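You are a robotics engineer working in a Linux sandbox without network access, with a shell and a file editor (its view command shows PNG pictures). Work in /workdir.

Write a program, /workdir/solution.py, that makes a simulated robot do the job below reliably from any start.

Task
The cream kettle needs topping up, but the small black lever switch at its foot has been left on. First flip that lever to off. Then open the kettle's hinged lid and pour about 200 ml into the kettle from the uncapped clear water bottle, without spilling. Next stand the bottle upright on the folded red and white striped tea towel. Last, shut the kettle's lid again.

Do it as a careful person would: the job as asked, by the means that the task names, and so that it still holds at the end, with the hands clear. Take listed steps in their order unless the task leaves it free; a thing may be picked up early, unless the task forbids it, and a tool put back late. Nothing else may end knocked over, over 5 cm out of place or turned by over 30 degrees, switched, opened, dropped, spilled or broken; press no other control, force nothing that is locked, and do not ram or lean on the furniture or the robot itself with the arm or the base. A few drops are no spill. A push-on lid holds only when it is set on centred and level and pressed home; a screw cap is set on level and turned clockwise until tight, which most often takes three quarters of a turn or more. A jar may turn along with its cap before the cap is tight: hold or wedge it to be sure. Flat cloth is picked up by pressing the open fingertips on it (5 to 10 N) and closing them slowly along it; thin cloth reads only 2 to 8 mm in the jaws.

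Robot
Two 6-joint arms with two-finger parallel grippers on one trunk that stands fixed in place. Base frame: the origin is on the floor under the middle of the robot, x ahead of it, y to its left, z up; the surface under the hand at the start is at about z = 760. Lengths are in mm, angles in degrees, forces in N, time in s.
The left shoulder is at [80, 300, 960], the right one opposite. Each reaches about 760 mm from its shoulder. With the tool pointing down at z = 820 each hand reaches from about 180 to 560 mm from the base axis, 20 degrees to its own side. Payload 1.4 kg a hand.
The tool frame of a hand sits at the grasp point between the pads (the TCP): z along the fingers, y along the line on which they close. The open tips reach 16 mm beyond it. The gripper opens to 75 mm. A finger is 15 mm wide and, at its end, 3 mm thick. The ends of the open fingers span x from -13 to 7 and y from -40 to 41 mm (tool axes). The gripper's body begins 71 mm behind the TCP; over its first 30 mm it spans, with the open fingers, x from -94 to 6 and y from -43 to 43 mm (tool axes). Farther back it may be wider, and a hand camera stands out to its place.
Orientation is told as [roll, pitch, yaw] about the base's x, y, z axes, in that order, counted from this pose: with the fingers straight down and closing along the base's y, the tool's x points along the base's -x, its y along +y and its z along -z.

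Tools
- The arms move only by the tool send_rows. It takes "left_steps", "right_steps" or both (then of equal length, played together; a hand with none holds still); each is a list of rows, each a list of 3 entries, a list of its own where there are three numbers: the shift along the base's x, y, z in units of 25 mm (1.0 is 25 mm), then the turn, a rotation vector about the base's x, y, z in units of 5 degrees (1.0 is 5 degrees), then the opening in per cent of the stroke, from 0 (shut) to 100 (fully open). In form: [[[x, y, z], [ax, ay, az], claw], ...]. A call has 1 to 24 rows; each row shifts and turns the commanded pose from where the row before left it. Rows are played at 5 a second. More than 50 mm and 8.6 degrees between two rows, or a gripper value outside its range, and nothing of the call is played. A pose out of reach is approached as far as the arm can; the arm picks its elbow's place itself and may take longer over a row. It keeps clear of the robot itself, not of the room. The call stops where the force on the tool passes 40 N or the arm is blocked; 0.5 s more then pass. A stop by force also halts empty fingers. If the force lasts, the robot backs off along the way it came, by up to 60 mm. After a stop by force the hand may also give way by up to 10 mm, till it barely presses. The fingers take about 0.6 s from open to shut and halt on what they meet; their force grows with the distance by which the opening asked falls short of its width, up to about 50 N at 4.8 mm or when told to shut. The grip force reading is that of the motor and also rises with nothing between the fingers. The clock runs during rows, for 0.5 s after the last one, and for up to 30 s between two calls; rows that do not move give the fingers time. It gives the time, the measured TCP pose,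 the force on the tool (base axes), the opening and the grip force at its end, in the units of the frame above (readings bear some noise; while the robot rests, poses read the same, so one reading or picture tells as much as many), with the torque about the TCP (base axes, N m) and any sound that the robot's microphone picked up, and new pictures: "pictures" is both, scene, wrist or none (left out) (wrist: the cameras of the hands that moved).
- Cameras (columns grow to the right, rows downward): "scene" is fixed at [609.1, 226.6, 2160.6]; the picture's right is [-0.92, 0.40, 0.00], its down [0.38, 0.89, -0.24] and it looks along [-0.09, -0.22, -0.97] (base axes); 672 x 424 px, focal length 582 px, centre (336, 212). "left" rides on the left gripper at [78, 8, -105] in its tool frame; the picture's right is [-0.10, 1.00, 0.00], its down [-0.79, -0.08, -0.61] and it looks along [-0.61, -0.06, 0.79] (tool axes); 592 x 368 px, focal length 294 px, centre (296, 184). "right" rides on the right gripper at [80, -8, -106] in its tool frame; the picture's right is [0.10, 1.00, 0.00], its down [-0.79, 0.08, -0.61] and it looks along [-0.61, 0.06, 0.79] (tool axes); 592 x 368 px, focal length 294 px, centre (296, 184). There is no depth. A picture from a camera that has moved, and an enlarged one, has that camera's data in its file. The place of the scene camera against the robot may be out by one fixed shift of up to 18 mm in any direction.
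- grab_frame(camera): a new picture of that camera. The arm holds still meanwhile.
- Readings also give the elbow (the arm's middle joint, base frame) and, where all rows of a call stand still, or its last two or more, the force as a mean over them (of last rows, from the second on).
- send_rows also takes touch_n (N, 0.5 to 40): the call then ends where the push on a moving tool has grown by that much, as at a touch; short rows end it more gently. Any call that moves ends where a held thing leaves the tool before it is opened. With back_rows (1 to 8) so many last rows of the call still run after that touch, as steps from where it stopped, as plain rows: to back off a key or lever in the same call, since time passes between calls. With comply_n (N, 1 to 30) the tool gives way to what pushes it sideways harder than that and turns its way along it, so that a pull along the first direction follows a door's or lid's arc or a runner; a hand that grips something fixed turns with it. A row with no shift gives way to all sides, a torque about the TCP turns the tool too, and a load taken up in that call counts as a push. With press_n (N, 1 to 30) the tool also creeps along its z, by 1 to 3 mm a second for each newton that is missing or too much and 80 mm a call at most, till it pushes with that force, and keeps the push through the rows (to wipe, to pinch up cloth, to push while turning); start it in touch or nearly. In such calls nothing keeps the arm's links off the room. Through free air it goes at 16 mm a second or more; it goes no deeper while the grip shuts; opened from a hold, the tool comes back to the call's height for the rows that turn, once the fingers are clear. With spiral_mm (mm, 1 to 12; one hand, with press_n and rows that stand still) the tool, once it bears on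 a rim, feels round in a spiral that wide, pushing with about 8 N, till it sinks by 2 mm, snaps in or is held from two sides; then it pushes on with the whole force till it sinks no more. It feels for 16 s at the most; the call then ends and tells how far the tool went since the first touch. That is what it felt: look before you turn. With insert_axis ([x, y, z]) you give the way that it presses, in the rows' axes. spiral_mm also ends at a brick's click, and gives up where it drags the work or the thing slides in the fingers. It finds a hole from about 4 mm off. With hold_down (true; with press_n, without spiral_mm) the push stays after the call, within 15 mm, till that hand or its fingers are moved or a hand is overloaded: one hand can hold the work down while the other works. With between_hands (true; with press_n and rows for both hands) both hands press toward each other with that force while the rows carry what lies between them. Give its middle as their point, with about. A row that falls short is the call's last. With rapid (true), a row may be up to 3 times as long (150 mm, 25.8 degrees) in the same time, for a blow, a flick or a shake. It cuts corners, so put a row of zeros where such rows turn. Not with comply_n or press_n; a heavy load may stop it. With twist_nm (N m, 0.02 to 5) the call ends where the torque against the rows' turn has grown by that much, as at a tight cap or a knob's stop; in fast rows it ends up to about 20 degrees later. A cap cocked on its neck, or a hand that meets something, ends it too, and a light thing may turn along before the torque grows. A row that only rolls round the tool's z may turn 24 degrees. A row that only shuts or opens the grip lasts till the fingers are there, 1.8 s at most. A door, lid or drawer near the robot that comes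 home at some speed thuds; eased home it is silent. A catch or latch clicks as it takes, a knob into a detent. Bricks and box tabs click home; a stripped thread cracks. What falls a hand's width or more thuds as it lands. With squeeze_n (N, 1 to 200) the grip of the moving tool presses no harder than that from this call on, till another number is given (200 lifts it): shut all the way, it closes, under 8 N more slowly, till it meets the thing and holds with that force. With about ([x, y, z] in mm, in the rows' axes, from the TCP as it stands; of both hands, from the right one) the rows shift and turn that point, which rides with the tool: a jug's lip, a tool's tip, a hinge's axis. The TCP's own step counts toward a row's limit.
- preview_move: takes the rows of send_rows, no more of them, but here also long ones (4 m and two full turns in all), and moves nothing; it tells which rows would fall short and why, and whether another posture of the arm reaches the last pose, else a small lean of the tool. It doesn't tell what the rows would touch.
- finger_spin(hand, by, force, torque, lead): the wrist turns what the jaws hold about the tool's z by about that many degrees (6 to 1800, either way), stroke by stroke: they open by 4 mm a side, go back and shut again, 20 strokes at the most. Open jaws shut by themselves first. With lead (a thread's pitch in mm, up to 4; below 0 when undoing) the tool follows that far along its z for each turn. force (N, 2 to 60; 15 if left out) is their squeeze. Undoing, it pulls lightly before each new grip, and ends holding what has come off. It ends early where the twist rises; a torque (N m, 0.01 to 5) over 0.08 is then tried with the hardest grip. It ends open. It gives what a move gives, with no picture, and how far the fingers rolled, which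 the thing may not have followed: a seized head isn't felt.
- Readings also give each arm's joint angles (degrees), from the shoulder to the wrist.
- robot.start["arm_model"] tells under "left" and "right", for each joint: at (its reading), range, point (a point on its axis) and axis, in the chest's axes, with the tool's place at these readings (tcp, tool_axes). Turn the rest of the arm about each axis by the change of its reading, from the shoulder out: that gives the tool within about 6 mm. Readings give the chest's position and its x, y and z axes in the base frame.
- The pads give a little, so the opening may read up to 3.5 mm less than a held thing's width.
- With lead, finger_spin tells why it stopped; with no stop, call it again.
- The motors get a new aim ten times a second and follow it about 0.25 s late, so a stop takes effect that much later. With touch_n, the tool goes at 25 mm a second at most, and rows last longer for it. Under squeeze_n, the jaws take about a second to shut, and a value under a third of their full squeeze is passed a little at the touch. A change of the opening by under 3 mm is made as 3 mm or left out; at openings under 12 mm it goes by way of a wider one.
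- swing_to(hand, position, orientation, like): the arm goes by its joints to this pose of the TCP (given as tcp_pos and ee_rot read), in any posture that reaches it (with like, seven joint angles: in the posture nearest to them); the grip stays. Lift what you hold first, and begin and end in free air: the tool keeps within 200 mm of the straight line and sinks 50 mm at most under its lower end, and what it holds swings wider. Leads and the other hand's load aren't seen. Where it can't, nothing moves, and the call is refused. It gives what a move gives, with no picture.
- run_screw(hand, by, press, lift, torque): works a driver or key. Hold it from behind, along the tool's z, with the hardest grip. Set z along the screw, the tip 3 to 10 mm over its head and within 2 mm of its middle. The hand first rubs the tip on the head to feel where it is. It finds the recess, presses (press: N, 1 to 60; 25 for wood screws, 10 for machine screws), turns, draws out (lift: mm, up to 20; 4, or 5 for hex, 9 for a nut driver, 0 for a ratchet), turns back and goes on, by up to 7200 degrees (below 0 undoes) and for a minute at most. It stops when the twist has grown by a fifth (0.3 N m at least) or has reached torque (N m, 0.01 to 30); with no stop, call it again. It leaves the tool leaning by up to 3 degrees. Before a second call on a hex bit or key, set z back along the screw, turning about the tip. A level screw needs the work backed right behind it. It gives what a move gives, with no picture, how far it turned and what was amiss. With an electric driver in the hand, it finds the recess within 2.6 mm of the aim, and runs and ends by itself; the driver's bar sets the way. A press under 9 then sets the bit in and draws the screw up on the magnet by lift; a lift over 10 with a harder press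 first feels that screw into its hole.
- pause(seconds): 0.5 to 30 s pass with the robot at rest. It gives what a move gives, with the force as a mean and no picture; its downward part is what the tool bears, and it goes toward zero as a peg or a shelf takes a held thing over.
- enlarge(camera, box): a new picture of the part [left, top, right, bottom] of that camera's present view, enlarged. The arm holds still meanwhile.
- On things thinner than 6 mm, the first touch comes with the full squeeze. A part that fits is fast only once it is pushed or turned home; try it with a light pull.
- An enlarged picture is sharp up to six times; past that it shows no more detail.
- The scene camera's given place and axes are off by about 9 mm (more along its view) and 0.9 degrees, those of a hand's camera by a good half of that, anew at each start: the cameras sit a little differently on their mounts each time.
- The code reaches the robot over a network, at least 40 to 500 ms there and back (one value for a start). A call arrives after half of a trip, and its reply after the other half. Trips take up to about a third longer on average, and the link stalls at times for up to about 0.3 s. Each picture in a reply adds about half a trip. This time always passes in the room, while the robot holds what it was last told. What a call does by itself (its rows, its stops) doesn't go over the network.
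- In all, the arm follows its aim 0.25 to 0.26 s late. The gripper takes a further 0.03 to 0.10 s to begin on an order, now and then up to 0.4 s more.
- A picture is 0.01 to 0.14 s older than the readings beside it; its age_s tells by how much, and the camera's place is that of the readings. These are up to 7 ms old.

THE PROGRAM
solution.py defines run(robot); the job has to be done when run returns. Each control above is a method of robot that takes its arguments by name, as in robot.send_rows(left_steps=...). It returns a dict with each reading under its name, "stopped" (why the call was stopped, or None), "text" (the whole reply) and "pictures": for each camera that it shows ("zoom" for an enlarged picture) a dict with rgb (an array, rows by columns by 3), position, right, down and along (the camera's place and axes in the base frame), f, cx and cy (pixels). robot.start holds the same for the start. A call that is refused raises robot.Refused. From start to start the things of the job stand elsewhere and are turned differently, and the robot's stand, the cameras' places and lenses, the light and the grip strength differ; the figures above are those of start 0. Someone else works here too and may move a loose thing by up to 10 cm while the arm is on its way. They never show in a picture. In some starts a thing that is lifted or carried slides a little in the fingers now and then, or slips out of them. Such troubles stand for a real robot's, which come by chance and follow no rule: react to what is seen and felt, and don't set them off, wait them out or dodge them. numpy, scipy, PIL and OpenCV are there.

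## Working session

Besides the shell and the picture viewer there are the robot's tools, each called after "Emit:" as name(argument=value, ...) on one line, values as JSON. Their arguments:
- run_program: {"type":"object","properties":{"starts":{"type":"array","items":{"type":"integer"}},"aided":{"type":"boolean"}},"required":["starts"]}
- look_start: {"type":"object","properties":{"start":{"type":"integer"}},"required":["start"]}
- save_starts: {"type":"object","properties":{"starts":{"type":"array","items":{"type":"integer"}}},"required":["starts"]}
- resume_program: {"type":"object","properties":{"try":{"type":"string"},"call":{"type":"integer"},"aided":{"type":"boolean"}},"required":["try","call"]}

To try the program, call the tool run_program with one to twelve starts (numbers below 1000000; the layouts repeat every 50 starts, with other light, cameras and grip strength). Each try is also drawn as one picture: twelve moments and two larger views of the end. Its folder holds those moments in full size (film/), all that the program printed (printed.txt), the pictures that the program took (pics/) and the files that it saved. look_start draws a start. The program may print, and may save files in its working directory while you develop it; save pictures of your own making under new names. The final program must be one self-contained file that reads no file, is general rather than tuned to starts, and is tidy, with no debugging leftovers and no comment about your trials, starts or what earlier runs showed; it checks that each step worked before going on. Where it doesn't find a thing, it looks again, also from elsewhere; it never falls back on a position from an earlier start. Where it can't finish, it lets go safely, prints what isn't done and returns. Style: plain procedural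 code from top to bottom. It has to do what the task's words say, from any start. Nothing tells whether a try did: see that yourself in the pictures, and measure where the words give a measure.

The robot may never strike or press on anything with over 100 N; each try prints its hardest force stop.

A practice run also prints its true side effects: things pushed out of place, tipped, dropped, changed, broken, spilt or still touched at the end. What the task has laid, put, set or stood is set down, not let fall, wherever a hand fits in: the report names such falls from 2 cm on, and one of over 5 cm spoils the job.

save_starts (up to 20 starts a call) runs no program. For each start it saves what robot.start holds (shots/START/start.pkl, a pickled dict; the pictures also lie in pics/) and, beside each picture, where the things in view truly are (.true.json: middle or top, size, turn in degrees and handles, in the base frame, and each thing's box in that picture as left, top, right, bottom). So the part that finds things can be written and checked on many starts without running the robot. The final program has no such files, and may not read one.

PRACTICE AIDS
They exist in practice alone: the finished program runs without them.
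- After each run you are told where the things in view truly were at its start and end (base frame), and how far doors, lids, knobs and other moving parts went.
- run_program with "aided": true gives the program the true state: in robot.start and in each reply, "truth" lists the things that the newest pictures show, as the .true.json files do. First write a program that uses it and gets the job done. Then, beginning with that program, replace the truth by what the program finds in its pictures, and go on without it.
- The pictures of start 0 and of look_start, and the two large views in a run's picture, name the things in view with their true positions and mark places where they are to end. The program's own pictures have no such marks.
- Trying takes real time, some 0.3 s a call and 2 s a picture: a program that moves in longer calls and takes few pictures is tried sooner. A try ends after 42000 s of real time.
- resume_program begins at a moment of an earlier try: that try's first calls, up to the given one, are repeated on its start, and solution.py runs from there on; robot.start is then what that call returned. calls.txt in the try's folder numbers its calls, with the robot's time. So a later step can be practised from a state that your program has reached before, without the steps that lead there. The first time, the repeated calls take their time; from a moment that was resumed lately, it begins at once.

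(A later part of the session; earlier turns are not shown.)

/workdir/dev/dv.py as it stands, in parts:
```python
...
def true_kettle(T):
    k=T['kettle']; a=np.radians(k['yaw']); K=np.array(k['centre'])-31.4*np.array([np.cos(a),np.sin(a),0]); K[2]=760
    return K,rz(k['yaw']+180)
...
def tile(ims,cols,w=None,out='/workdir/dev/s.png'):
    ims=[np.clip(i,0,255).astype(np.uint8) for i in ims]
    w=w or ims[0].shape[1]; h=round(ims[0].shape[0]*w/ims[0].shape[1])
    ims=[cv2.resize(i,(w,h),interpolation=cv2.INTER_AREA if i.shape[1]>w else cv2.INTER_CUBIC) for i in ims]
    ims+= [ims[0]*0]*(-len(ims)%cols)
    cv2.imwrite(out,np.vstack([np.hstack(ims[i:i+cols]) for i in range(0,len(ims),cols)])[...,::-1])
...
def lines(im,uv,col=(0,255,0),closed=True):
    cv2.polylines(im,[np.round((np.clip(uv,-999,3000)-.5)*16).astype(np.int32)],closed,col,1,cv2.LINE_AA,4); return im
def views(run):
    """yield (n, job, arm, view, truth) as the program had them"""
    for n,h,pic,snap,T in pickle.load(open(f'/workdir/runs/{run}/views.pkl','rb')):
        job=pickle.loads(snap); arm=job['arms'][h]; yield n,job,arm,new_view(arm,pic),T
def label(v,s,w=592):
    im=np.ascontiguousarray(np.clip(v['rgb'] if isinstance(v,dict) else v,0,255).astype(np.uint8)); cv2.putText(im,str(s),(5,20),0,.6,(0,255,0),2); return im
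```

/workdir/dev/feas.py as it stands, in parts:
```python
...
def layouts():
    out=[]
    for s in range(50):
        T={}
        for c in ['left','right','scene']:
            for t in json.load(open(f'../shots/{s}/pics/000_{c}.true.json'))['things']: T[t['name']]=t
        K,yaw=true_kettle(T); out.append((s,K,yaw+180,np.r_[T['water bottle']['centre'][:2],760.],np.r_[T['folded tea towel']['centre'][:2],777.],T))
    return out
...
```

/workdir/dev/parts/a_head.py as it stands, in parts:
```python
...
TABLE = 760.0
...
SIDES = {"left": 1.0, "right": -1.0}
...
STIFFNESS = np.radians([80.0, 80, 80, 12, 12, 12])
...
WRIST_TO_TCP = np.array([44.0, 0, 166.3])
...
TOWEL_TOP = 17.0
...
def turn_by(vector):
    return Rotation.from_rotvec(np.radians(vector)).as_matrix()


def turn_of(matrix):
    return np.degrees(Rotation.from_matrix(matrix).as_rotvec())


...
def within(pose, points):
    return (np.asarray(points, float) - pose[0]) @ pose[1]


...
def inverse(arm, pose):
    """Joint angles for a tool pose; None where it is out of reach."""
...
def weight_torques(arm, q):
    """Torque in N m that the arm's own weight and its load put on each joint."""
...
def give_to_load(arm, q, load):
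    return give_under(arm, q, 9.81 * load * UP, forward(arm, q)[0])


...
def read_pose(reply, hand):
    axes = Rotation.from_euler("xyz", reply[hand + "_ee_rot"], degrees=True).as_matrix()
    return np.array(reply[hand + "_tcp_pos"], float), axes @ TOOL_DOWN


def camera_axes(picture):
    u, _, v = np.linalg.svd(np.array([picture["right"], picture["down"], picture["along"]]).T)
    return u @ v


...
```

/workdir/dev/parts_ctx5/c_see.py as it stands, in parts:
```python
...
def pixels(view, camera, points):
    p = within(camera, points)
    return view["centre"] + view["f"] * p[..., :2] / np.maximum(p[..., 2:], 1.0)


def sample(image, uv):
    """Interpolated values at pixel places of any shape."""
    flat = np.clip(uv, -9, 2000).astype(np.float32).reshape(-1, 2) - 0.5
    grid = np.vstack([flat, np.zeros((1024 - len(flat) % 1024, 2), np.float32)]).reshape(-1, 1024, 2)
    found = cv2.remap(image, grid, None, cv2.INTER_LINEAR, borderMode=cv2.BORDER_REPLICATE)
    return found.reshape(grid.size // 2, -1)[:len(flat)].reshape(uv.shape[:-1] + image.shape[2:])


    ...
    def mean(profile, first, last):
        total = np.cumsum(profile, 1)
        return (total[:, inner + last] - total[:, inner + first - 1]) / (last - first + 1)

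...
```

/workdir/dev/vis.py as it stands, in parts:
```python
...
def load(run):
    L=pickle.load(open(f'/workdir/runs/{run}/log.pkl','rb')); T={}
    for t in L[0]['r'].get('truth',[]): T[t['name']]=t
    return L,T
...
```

```bash
cd /workdir/dev && export OMP_NUM_THREADS=1 && cat > t48.py <<'E'
from dv import *
np.set_printoptions(precision=2)
for run in ['025_start37','025_start47','025_start43','025_start20','025_start4','025_start21','025_start15','025_start42']:
  V=pickle.load(open(f'/workdir/runs/{run}/views.pkl','rb'))
  for hand in('left','right'):
    X=[];Y=[];last=None
    for n,h,pic,snap,T in V:
        if h!=hand or pic['f']>330: continue
        a=pickle.loads(snap)['arms'][h]
        if a['hold'] is not None: continue
        c=inverse(a['told'],a['aim'])
        if c is None: continue
        X.append(np.c_[weight_torques(a,a['read'])/STIFFNESS,give_to_load(a,a['read'],.1),a['way']]); Y.append(c-a['read'])
    X=np.array(X);Y=np.array(Y); out=[]
    for j in(1,2,3):
        for cols in ([0,2],[1,2]):
            co=np.linalg.lstsq(X[:,j][:,cols],Y[:,j],rcond=None)[0]; r=np.std(Y[:,j]-X[:,j][:,cols]@co)
            out.append(f"{'scale' if cols[0]==0 else 'g'} {co[0]*(100 if cols[0] else -100):4.0f} r{r:.2f}")
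    print(run[9:],hand[0],len(X),' | '.join(out))
E
python3 t48.py
```

```text
37 l 38 scale    5 r0.45 | g   99 r0.45 | scale  -10 r0.58 | g -185 r0.58 | scale    4 r0.38 | g   33 r0.38
37 r 49 scale   28 r1.39 | g  479 r1.39 | scale  -68 r1.98 | g -1169 r2.05 | scale   21 r1.42 | g  177 r1.45
47 l 39 scale    1 r0.39 | g    7 r0.39 | scale   -3 r0.40 | g  -61 r0.40 | scale    1 r0.41 | g    5 r0.41
47 r 48 scale    4 r0.30 | g   72 r0.30 | scale   -8 r0.37 | g -141 r0.38 | scale    5 r0.37 | g   37 r0.38
43 l 22 scale   -2 r0.26 | g  -42 r0.26 | scale    1 r0.25 | g   17 r0.25 | scale    1 r0.27 | g    4 r0.27
43 r 33 scale    1 r0.26 | g   15 r0.26 | scale   -4 r0.34 | g  -64 r0.34 | scale    4 r0.37 | g   31 r0.39
20 l 37 scale   -2 r0.33 | g  -40 r0.33 | scale    4 r0.40 | g   69 r0.40 | scale   -0 r0.32 | g   -2 r0.32
20 r 45 scale    1 r0.32 | g   -2 r0.33 | scale    2 r0.47 | g   31 r0.47 | scale   -2 r0.45 | g  -16 r0.45
4 l 37 scale   -2 r0.32 | g  -51 r0.32 | scale   12 r0.47 | g  198 r0.48 | scale   -6 r0.45 | g  -43 r0.46
4 r 44 scale    3 r0.39 | g   51 r0.39 | scale   -8 r0.51 | g -127 r0.52 | scale    5 r0.77 | g   36 r0.78
21 l 38 scale   -5 r0.32 | g  -87 r0.32 | scale    7 r0.43 | g  122 r0.43 | scale   -1 r0.36 | g   -7 r0.36
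21 r 40 scale   -1 r0.33 | g   -8 r0.33 | scale   -6 r0.52 | g -100 r0.52 | scale    4 r0.36 | g   33 r0.36
15 l 20 scale   -5 r0.17 | g  -85 r0.17 | scale    3 r0.36 | g   46 r0.36 | scale    0 r0.36 | g    8 r0.35
15 r 21 scale    1 r0.22 | g   17 r0.22 | scale   -2 r0.32 | g  -39 r0.32 | scale    2 r0.24 | g   18 r0.24
42 l 20 scale   -2 r0.30 | g  -41 r0.30 | scale   -6 r0.38 | g -111 r0.39 | scale    9 r0.35 | g   64 r0.36
42 r 22 scale    0 r0.29 | g    2 r0.29 | scale   -4 r0.33 | g  -76 r0.33 | scale    6 r0.23 | g   48 r0.24
```

```bash
cd /workdir/dev && export OMP_NUM_THREADS=1 && cat > t49.py <<'E'
from dv import *
run,hand,a,b=sys.argv[1],sys.argv[2],int(sys.argv[3]),int(sys.argv[4])
L=pickle.load(open(f'/workdir/runs/{run}/log.pkl','rb')); aim=read_pose(L[0][2],hand); told=dict(root=np.array([60,300*SIDES[hand],960.]),tcp=WRIST_TO_TCP)
for i,(name,kw,r) in enumerate(L):
    if hand+'_steps' in kw:
        qs=[]
        for s,t,_ in kw[hand+'_steps']: aim=(aim[0]+25*np.array(s),turn_by(5*np.array(t))@aim[1]); qs.append(inverse(told,aim))
        now=read_pose(r,hand)
        if r['stopped']: aim=now
        if a<=i<=b:
            print(i,len(qs),'aim-read',aim[0]-now[0],turn_of(aim[1]@now[1].T),'q',qs[-1],'lee',round(min(map(leeway,qs))))
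            for l in r['text'].split('\n'):
                if not l.startswith(('left_','right_','t:','chest')): print('     ',l[:600])
E
python3 t49.py 025_start37 right 103 122; python3 t49.py 025_start43 right 326 339;  python3 t49.py 025_start4 right 396 403
```

```text
103 6 aim-read [2.5 1.8 0.8] [ 0.  -0.3  0.2] q [ 36.3  36.2 132.1 -42.4 -22.6 -75.8] lee 38
      right joints allow a turn about the tool's z of: [200.0, -40.0]
104 7 aim-read [ 1.5  0.7 -1.8] [-0.3  0.3  0.1] q [ 34.6  41.2 126.  -40.9 -21.2 -76.9] lee 41
      right joints allow a turn about the tool's z of: [200.0, -40.0]
105 4 aim-read [ 7.2  3.  10.3] [ 0.9 -2.2 -0.2] q [ 34.7  40.6 125.6 -42.5 -21.9 -77.1] lee 41
      right joints allow a turn about the tool's z of: [200.0, -40.0]
106 4 aim-read [11.   5.7 17. ] [ 1.6 -3.5 -0.2] q [ 34.7  40.6 125.6 -42.5 -21.9 -77.1] lee 41
      right joints allow a turn about the tool's z of: [200.0, -40.0]
107 4 aim-read [13.2  6.2 14.1] [ 2.5 -2.6  0.9] q [ 34.7  40.6 125.6 -42.5 -21.9 -77.1] lee 41
      right joints allow a turn about the tool's z of: [200.0, -40.0]
108 4 aim-read [13.8  6.5  8.8] [ 3.1 -1.4  1.7] q [ 34.7  40.6 125.6 -42.5 -21.9 -77.1] lee 41
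      right joints allow a turn about the tool's z of: [200.0, -40.0]
      heard: click
109 2 aim-read [7.8 7.9 9.7] [ 2.6 -0.5  1.8] q [ 34.9  38.6 126.2 -39.4 -21.3 -76.6] lee 41
      right joints allow a turn about the tool's z of: [200.0, -40.0]
110 4 aim-read [8.1 7.6 9.5] [ 2.7 -0.3  1.8] q [ 34.9  38.6 126.2 -39.4 -21.3 -76.6] lee 41
      right hand out of reach, approached as far as the arm can: row 1 (row 1: the arm can't take that pose from this posture; short by 0.0 mm and 3.0 degrees)
      right joints allow a turn about the tool's z of: [200.0, -40.0]
111 4 aim-read [-1.   2.   4.1] [ 3.2 -0.9  2. ] q [ 36.2  32.7 133.4 -41.8 -19.6 -75. ] lee 42
      right joints allow a turn about the tool's z of: [200.0, -40.0]
112 5 aim-read [-4.5 -1.   1.3] [ 2.4 -0.7  1.5] q [ 37.4  24.3 138.4 -37.7 -21.1 -74.6] lee 37
      right joints allow a turn about the tool's z of: [200.0, -40.0]
113 4 aim-read [-4.3 -0.6  1.2] [ 2.4 -0.7  1.8] q [ 37.4  24.3 138.4 -37.7 -21.1 -74.6] lee 37
      right joints allow a turn about the tool's z of: [200.0, -40.0]
114 5 aim-read [1.5 1.  8.2] [ 3.2 -1.3  1.6] q [ 37.4   8.9 130.3 -14.8 -21.2 -74.3] lee 38
      right joints allow a turn about the tool's z of: [200.0, -40.0]
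115 14 aim-read [ 0.5 -0.4  5.6] [ 2.4 -3.3 -0.2] q [ 11.7  -4.9 113.2  32.7 -10.9 -34.8] lee 44
      right joints allow a turn about the tool's z of: [160.0, -80.0]
116 14 aim-read [-0.8  1.   2.7] [-0.9 -3.4 -1.8] q [ -9.5 -16.4  96.4  77.   -2.8   2.2] lee 11
      right joints allow a turn about the tool's z of: [130.0, -130.0]
331 19 aim-read [-0.5  1.2  0.2] [ 0.3 -0.2  0.7] q [  9.  -33.1 120.6  71.5  27.6 -49.4] lee 6
      right joints allow a turn about the tool's z of: [190.0, -70.0]
335 18 aim-read [0. 0. 0.] [0. 0. 0.] q [ 72.7 -66.2 126.9  79.9 -33.4 -61.7] lee 8
      right joints allow a turn about the tool's z of: [190.0, -30.0]
      the right forearm leant on something, up to 39 N
      hardest press of base, trunk or arm so far: 38 N
      stops so far: 1
      stopped in row 17 (right hand): the arm was blocked (forearm on something outside); the commanded pose is now the measured one
338 2 aim-read [0. 0. 0.] [0. 0. 0.] q [ 63.3 -60.3 126.4  78.3 -28.5 -60.3] lee 10
      right joints allow a turn about the tool's z of: [200.0, -30.0]
      the right forearm leant on something, up to 42 N
      hardest press of base, trunk or arm so far: 42 N
      stops so far: 4
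      stopped in row 2 (right hand): the arm was blocked (forearm on something outside); the commanded pose is now the measured one
339 15 aim-read [0. 0. 0.] [0. 0. 0.] q [ 24.5 -36.3 109.5  81.  -15.3 -28.4] lee 7
      right joints allow a turn about the tool's z of: [200.0, -30.0]
      the right forearm leant on something, up to 40 N
      hardest press of base, trunk or arm so far: 42 N
      stops so far: 5
      stopped in row 3 (right hand): the arm was blocked (forearm on something outside); the commanded pose is now the measured one
397 6 aim-read [ -1.7 -15.7  -5.6] [-2.2  0.6 -0.1] q [-98.7 -24.7 118.4  76.   30.7  49. ] lee 10
      right joints allow a turn about the tool's z of: [70.0, -190.0]
399 16 aim-read [0. 0. 0.] [0. 0. 0.] q [-55.5 -19.5 107.3  76.   15.1  26.6] lee 11
      right joints allow a turn about the tool's z of: [70.0, -190.0]
      the right forearm leant on something, up to 13 N
      stops so far: 1
      stopped in row 5 (right hand): the arm was blocked; the commanded pose is now the measured one
402 2 aim-read [-0.   0.1 -0. ] [ 0.  0. -0.] q [-96.8 -26.2 117.9  81.7  29.7  47.4] lee 6
      right joints allow a turn about the tool's z of: [70.0, -190.0]
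      stops so far: 1
403 15 aim-read [0. 0. 0.] [0. 0. 0.] q [-54.8 -20.3 106.6  79.8  15.   25.5] lee 6
      right joints allow a turn about the tool's z of: [70.0, -190.0]
      the right forearm leant on something, up to 14 N
      stops so far: 2
      stopped in row 4 (right hand): the arm was blocked; the commanded pose is now the measured one
```

```bash
cd /workdir/dev && export OMP_NUM_THREADS=1 && python3 - <<'E'
from dv import *
ims=[]
for s in (43,32,17,3):
    st=pickle.load(open(f'/workdir/shots/{s}/start.pkl','rb')); p=st['pictures']['scene']
    v=dict(f=p['f'],centre=np.array([p['cx'],p['cy']])); cam=(np.array(p['position']),camera_axes(p)); im=label(p['rgb'].copy(),s)
    for z,col in((760,(0,255,0)),):
        for y in(-600,-500,-300,0,300,500,600): lines(im,pixels(v,cam,[[0,y,z],[800,y,z]]),col if abs(y)!=500 else (255,0,0),False)
        for x in(0,200,400,600,800): lines(im,pixels(v,cam,[[x,-600,z],[x,600,z]]),col,False)
    ims.append(im)
tile(ims,2,800)
E
```

```text
(no output)
```

View /workdir/dev/s.png

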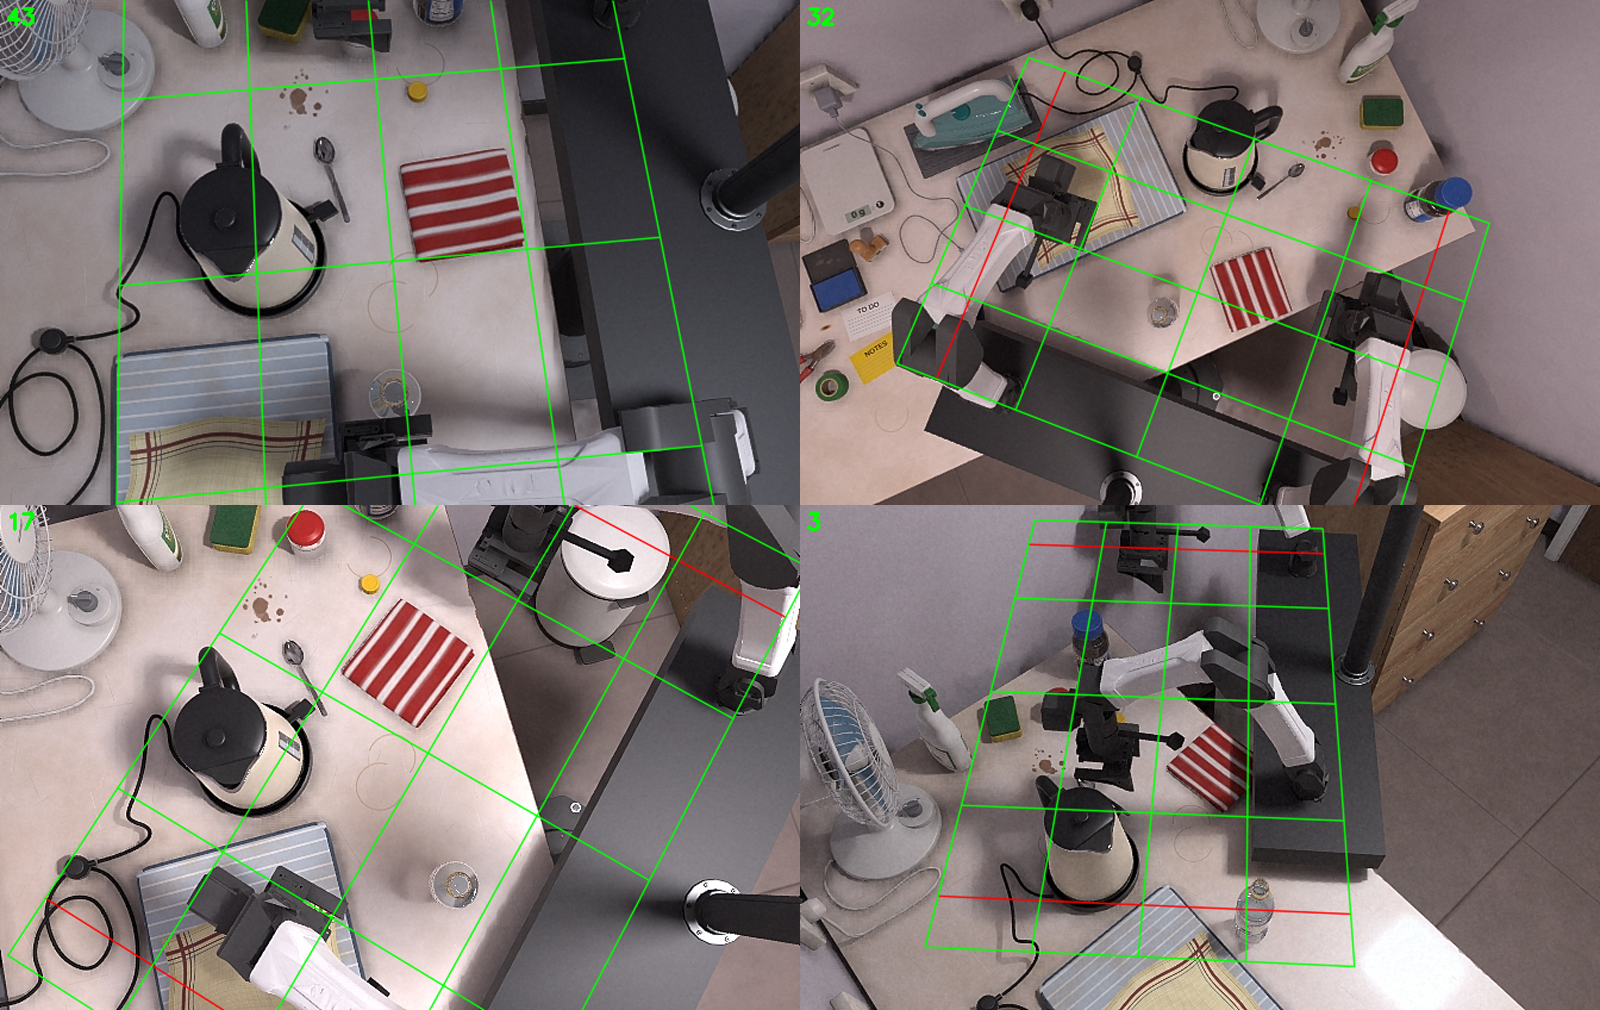

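View /workdir/runs/025_start43/film.png

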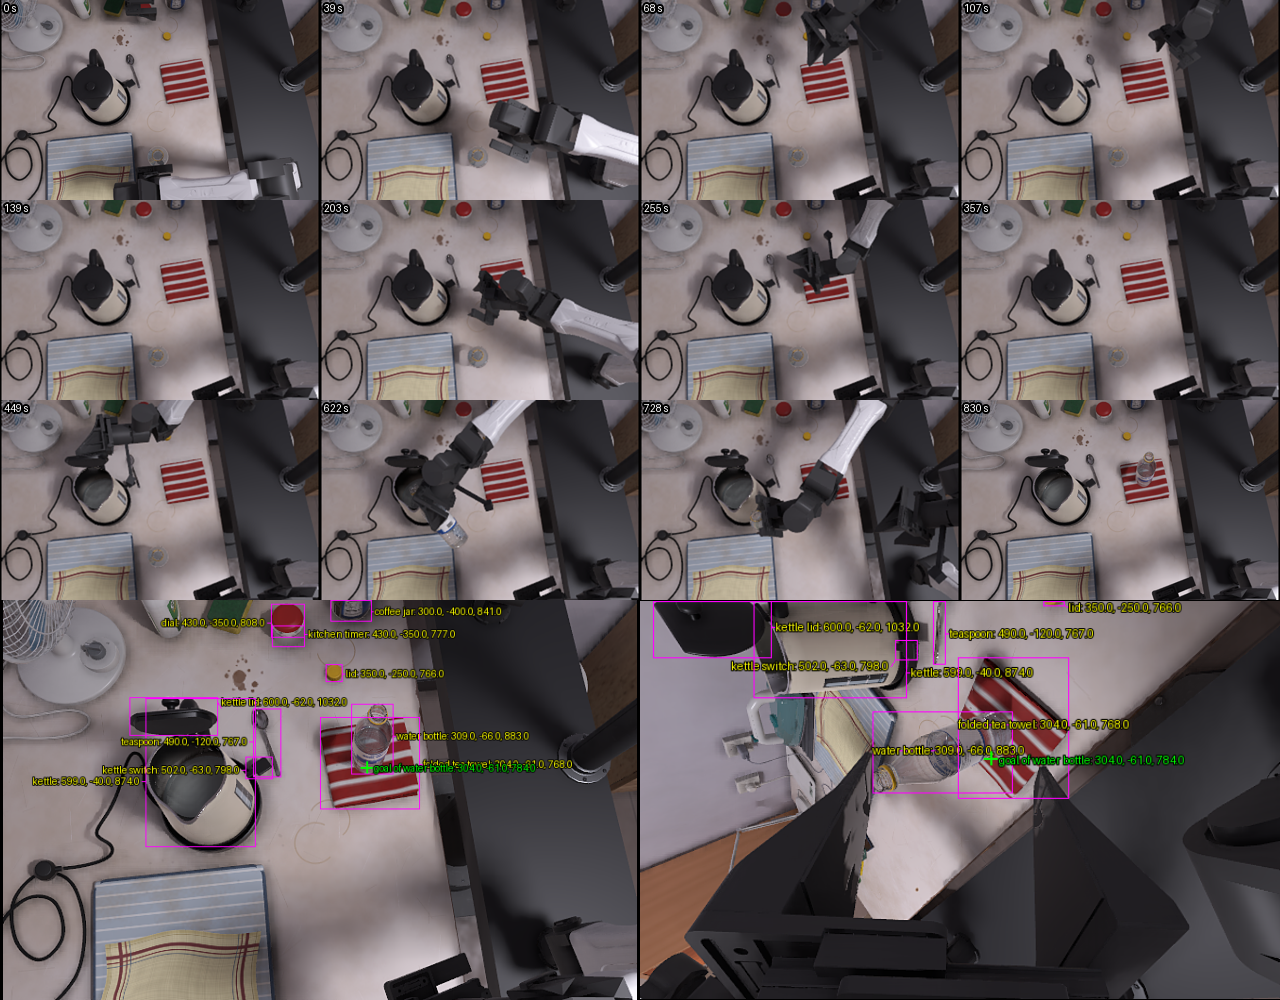

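```bash
cd /workdir/dev && export OMP_NUM_THREADS=1 && cat > t50.py <<'E'
from dv import *
ims=[]
for run in ['025_start4','025_start47','025_start20','025_start21','025_start37','025_start15','025_start42','024_start20']:
    for n,job,arm,v,T in views(run):
        if v['f']>330: continue
        K=true_kettle(T)[0] if 'kettle' in T else None
        if K is None: continue
        p=K+[-600,-520,400]; u=pixels(v,v['camera'],p)
        if within(v['camera'],p)[2]>150 and 30<u[0]<560 and 10<u[1]<300 and sample(v['free'],u[None])[0]>.5:
            im=label(v,f"{run[9:]} {n} {v['camera'][0].round().astype(int)}")
            for z in (300,400,500): lines(im,pixels(v,v['camera'],K+np.array([[x,-500,z] for x in (-700,-600,-500,-400)])),(0,255,0),False)
            ims.append(im)
print(len(ims)); st=pickle.load(open('/workdir/shots/3/start.pkl','rb'))
print({k:st[k] for k in st if 'tcp' in k or 'joint' in k})
tile(ims[:10]+[label(st['pictures']['right']['rgb'],'3 right'),label(st['pictures']['left']['rgb'],'3 left')],4,400)
E
python3 t50.py; python3 -c "
import pickle
for l in pickle.load(open('/workdir/dev/layouts.pkl','rb')):
    if l[0] in(3,17,32,44,45): print(l[:5])"
```

```text
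10
{'left_tcp_pos': [397.9, 300.0, 886.2], 'left_joint angles': [0.3, 26.6, 0.0, 93.2, 59.9, 90.4, -0.3], 'right_tcp_pos': [386.7, -222.0, 885.1], 'right_joint angles': [11.7, 26.4, 0.0, 93.8, 59.9, 89.7, 11.7]}
(3, array([466.79684707, 452.20315293, 760.        ]), 135.0, array([161., 554., 760.]), array([234., 209., 777.]))
(17, array([643.79684707, 134.20315293, 760.        ]), 135.0, array([284., 148., 760.]), array([ 513., -127.,  777.]))
(32, array([713.79684707,  63.20315293, 760.        ]), 135.0, array([329.,  54., 760.]), array([ 448., -115.,  777.]))
(44, array([713.79684707,  63.20315293, 760.        ]), 135.0, array([327.,  53., 760.]), array([ 479., -142.,  777.]))
(45, array([713.79684707,  63.20315293, 760.        ]), 135.0, array([354., -28., 760.]), array([ 493., -165.,  777.]))
```

View /workdir/dev/s.png

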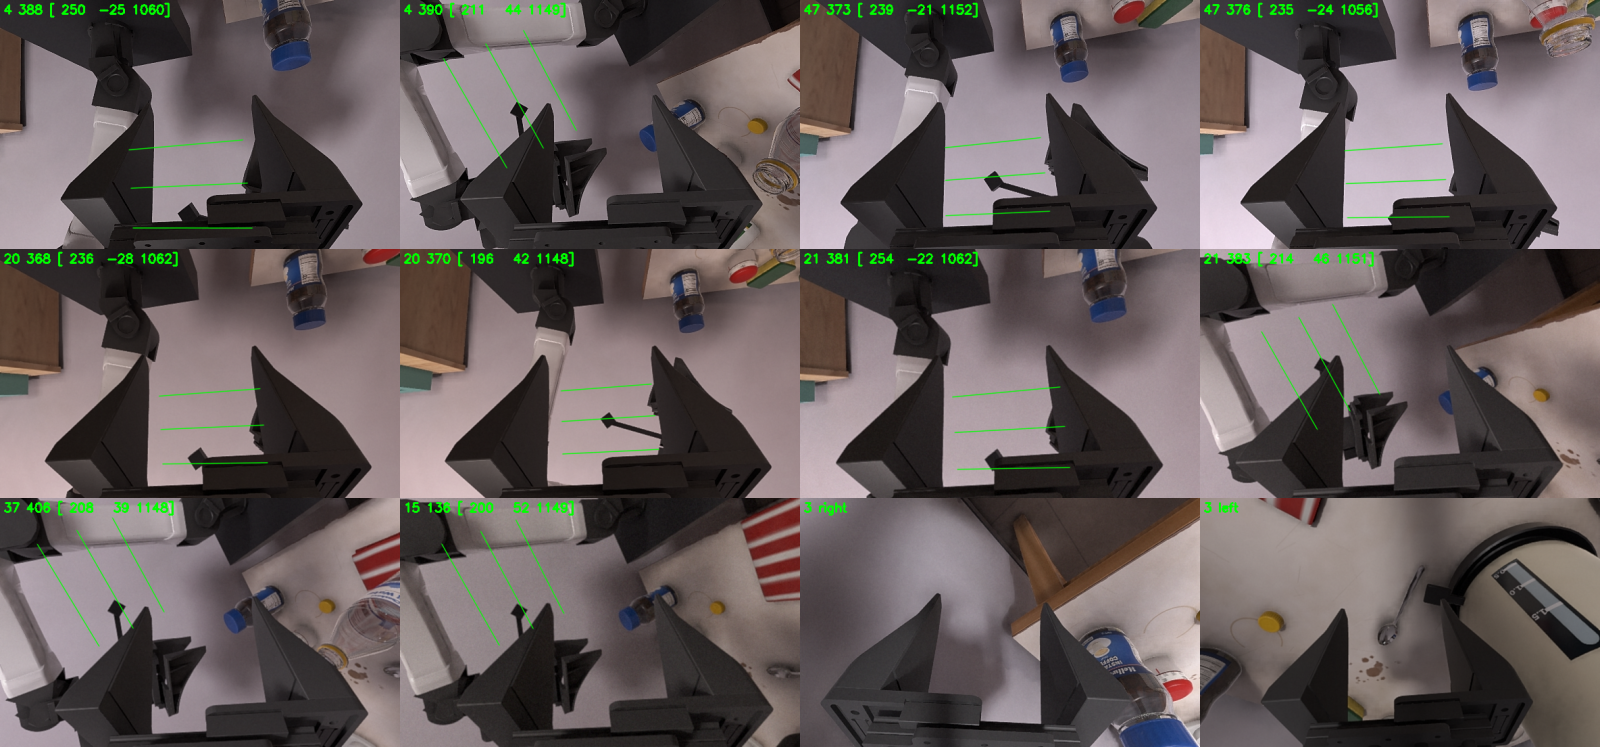

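```bash
cd /workdir/dev && export OMP_NUM_THREADS=1 && head -4 ../runs/025_start15/out.txt ../runs/025_start42/out.txt | cut -c1-150; python3 - <<'E'
from dv import *
ims=[]
for n,job,arm,v,T in views('025_start15'):
    if 36<n<75 and len(ims)<12: ims.append(label(v,f"15 {n} {arm['hand'][0]} {v['camera'][0].round().astype(int)}"))
k=len(ims)
for n,job,arm,v,T in views('025_start42'):
    if job['bottle'] is not None and len(ims)<k+8: ims.append(label(v,f"42 {n} {arm['hand'][0]} {v['camera'][0].round().astype(int)}"))
tile(ims,4,400)
E
```

```text
==> ../runs/025_start15/out.txt <==
  6- 18    42 study_kettle left 6 Kerr [-2.8 -3.7  0.8] -1.2 tilt 0 off [ 0.  -0.4  0.1 -0.9 -1.6 -0.8]
 18- 32    72 study_kettle right 6 Kerr [-0.1  2.   0.4] 0.6 tilt 0 off [ 0.  -0.5  0.   2.1  0.4 -2.2]
calls 149 real 268 cpu 17

==> ../runs/025_start42/out.txt <==
  6- 20    57 study_kettle left 6 Kerr [ 3.2  0.2 -1. ] 0.1 tilt 0 off [ 0.   0.2 -0.1 -2.7  1.5 -0.2]
 20- 37   105 study_kettle right 6 Kerr [ 1.  -1.3 -0.1] -0.2 tilt 0 off [ 0.  -0.4 -0.2  1.8 -0.9  0.2]
 37- 46   125 find bottle [498.4 238.2 760. ] true [493.0, 240.0, 866.0]
calls 133 real 342 cpu 14
```

View /workdir/dev/s.png

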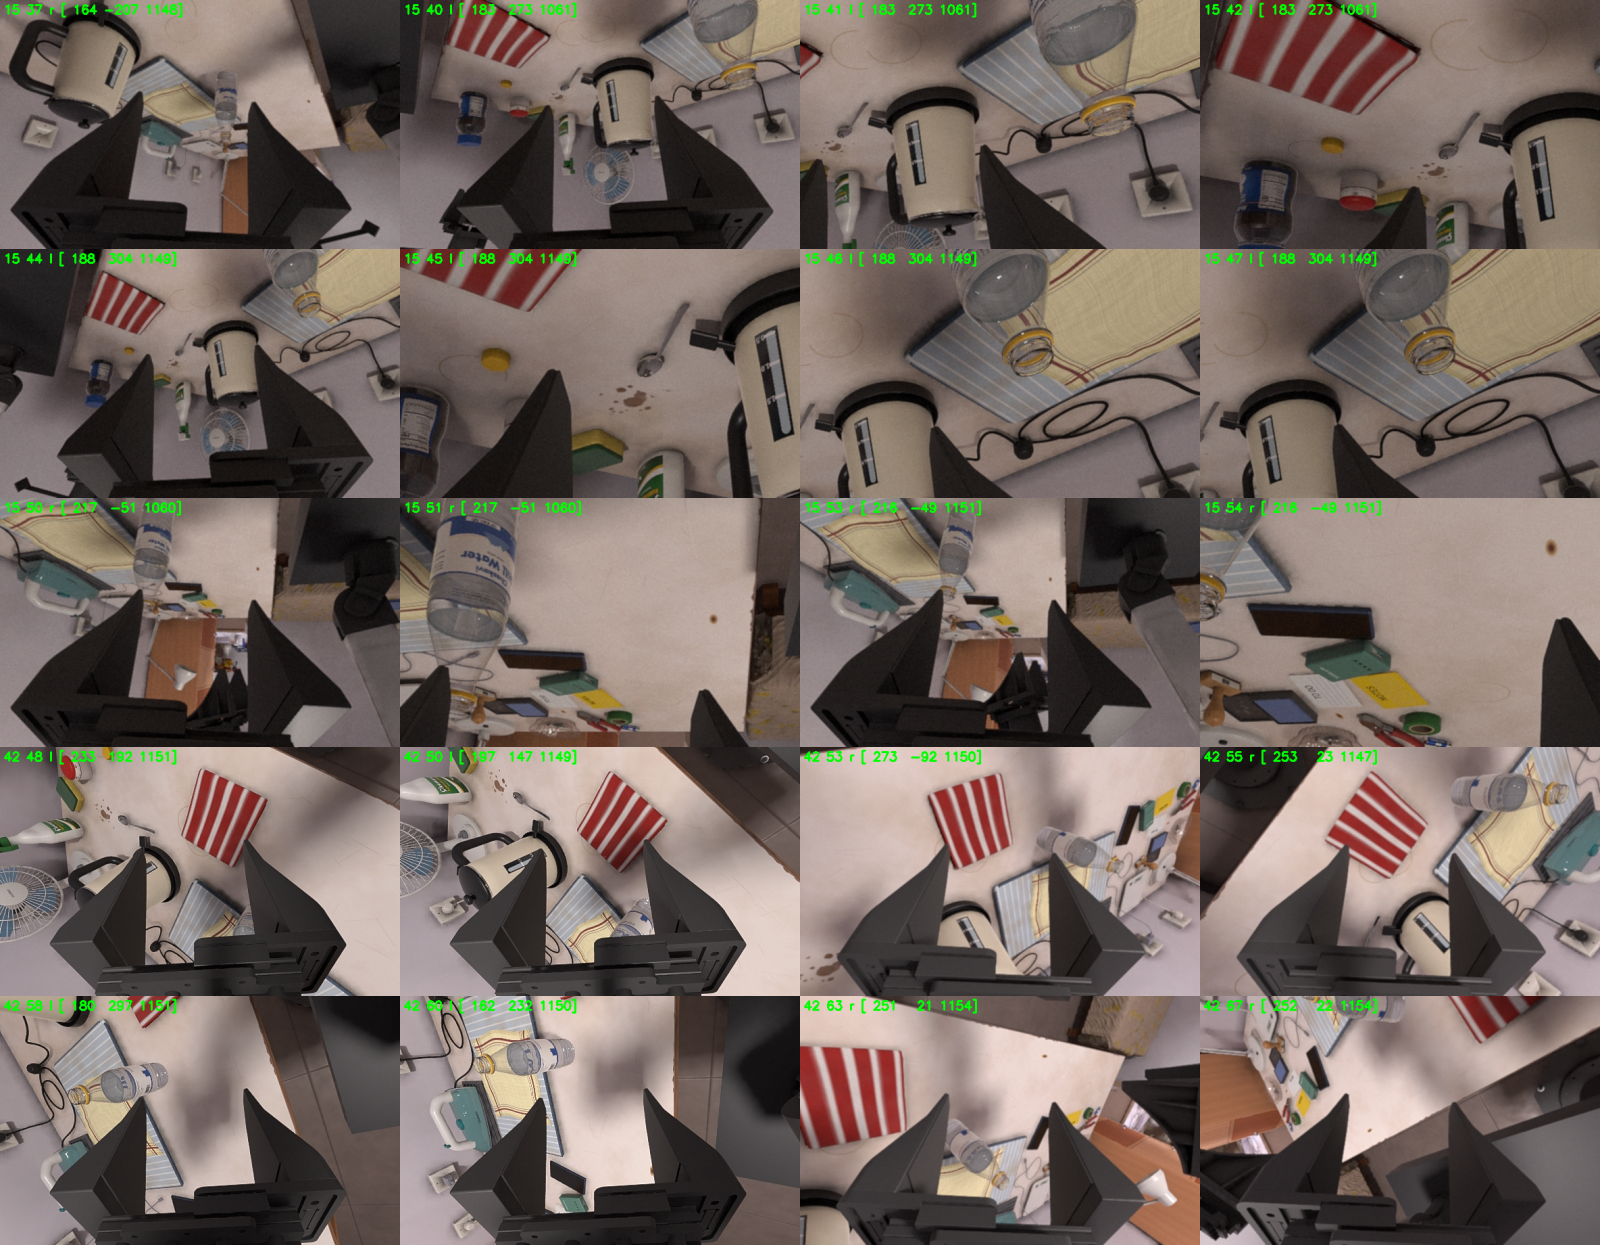

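```bash
cd /workdir/dev && export OMP_NUM_THREADS=1 && cat > t51.py <<'E'
from dv import *
for run in ['025_start42','025_start47','025_start43']:
  for n,job,arm,v,T in views(run):
    if job['bottle'] is None or job['towel'] is not None or v['f']>330 or n>80: continue
    cell, corner = 3.0, np.array([60, -600])
    x, y = np.meshgrid(np.arange(230), np.arange(420))
    grid = np.dstack([corner + cell * np.dstack([x, y]), np.full(x.shape, TABLE + TOWEL_TOP / 2)])
    uv = pixels(v, v["camera"], grid); free = sample(v["free"], uv) > 0.5
    red = (sample(v["red"], uv) > 0.5) & (sample(v["yellow"], uv) < 0.2) & free
    red = cv2.medianBlur(red.astype(np.uint8), 3)
    count, labels = cv2.connectedComponents(cv2.dilate(red, np.ones((13, 13))))
    for l in range(1, count):
        cells = np.argwhere((labels == l) & (red > 0))[:, ::-1].astype(np.float32)
        middle, sides, _ = cv2.minAreaRect(cells)
        if len(cells)>450: print(run,n,len(cells),np.array(sides)*3,corner+3*np.array(middle)-T['folded tea towel']['centre'][:2],'fill %.2f'%(len(cells)/np.prod(sides)),'whole %.2f'%free[cell * np.hypot(x - middle[0], y - middle[1]) < 95].mean())
E
python3 t51.py
```

```text
025_start42 48 1464 [159.6 140.8] [0.9 7. ] fill 0.59 whole 0.95
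025_start42 50 1461 [159.7 138.7] [-0.6  5.7] fill 0.59 whole 0.94
025_start42 53 1363 [158.5 138. ] [-0.5 -5.1] fill 0.56 whole 0.95
025_start42 55 1332 [157.3 123.6] [-0.2  1.9] fill 0.62 whole 0.95
025_start42 63 1395 [159.9 123.3] [-0.5  5.1] fill 0.64 whole 0.90
025_start47 42 799 [ 75.8 155.2] [19.4 33.7] fill 0.61 whole 0.77
025_start47 46 462 [64.  77.9] [ 178.7 -359.7] fill 0.83 whole 0.78
025_start47 46 656 [104.5 154.5] [11.9 21.3] fill 0.37 whole 0.58
025_start47 49 1096 [104.  157.3] [13.3 24.7] fill 0.60 whole 0.87
025_start47 52 504 [150.6  76.4] [-30.7  39.3] fill 0.39 whole 0.62
025_start47 68 885 [138.1 152.3] [-2.7 -8.2] fill 0.38 whole 0.61
025_start47 72 1487 [142.3 159.8] [-2.3 -4. ] fill 0.59 whole 1.00
025_start43 65 1442 [158.7 142.9] [0.2 3.1] fill 0.57 whole 0.94
025_start43 68 459 [67.9 72.1] [ 149. -365.] fill 0.84 whole 0.93
025_start43 68 1005 [115.8 145.2] [20.4  6.4] fill 0.54 whole 0.79
025_start43 71 1209 [146.1 139.6] [ 0.9 -7.8] fill 0.53 whole 0.87
025_start43 75 1430 [158.3 138.7] [-2.8 -8.2] fill 0.59 whole 0.96
```

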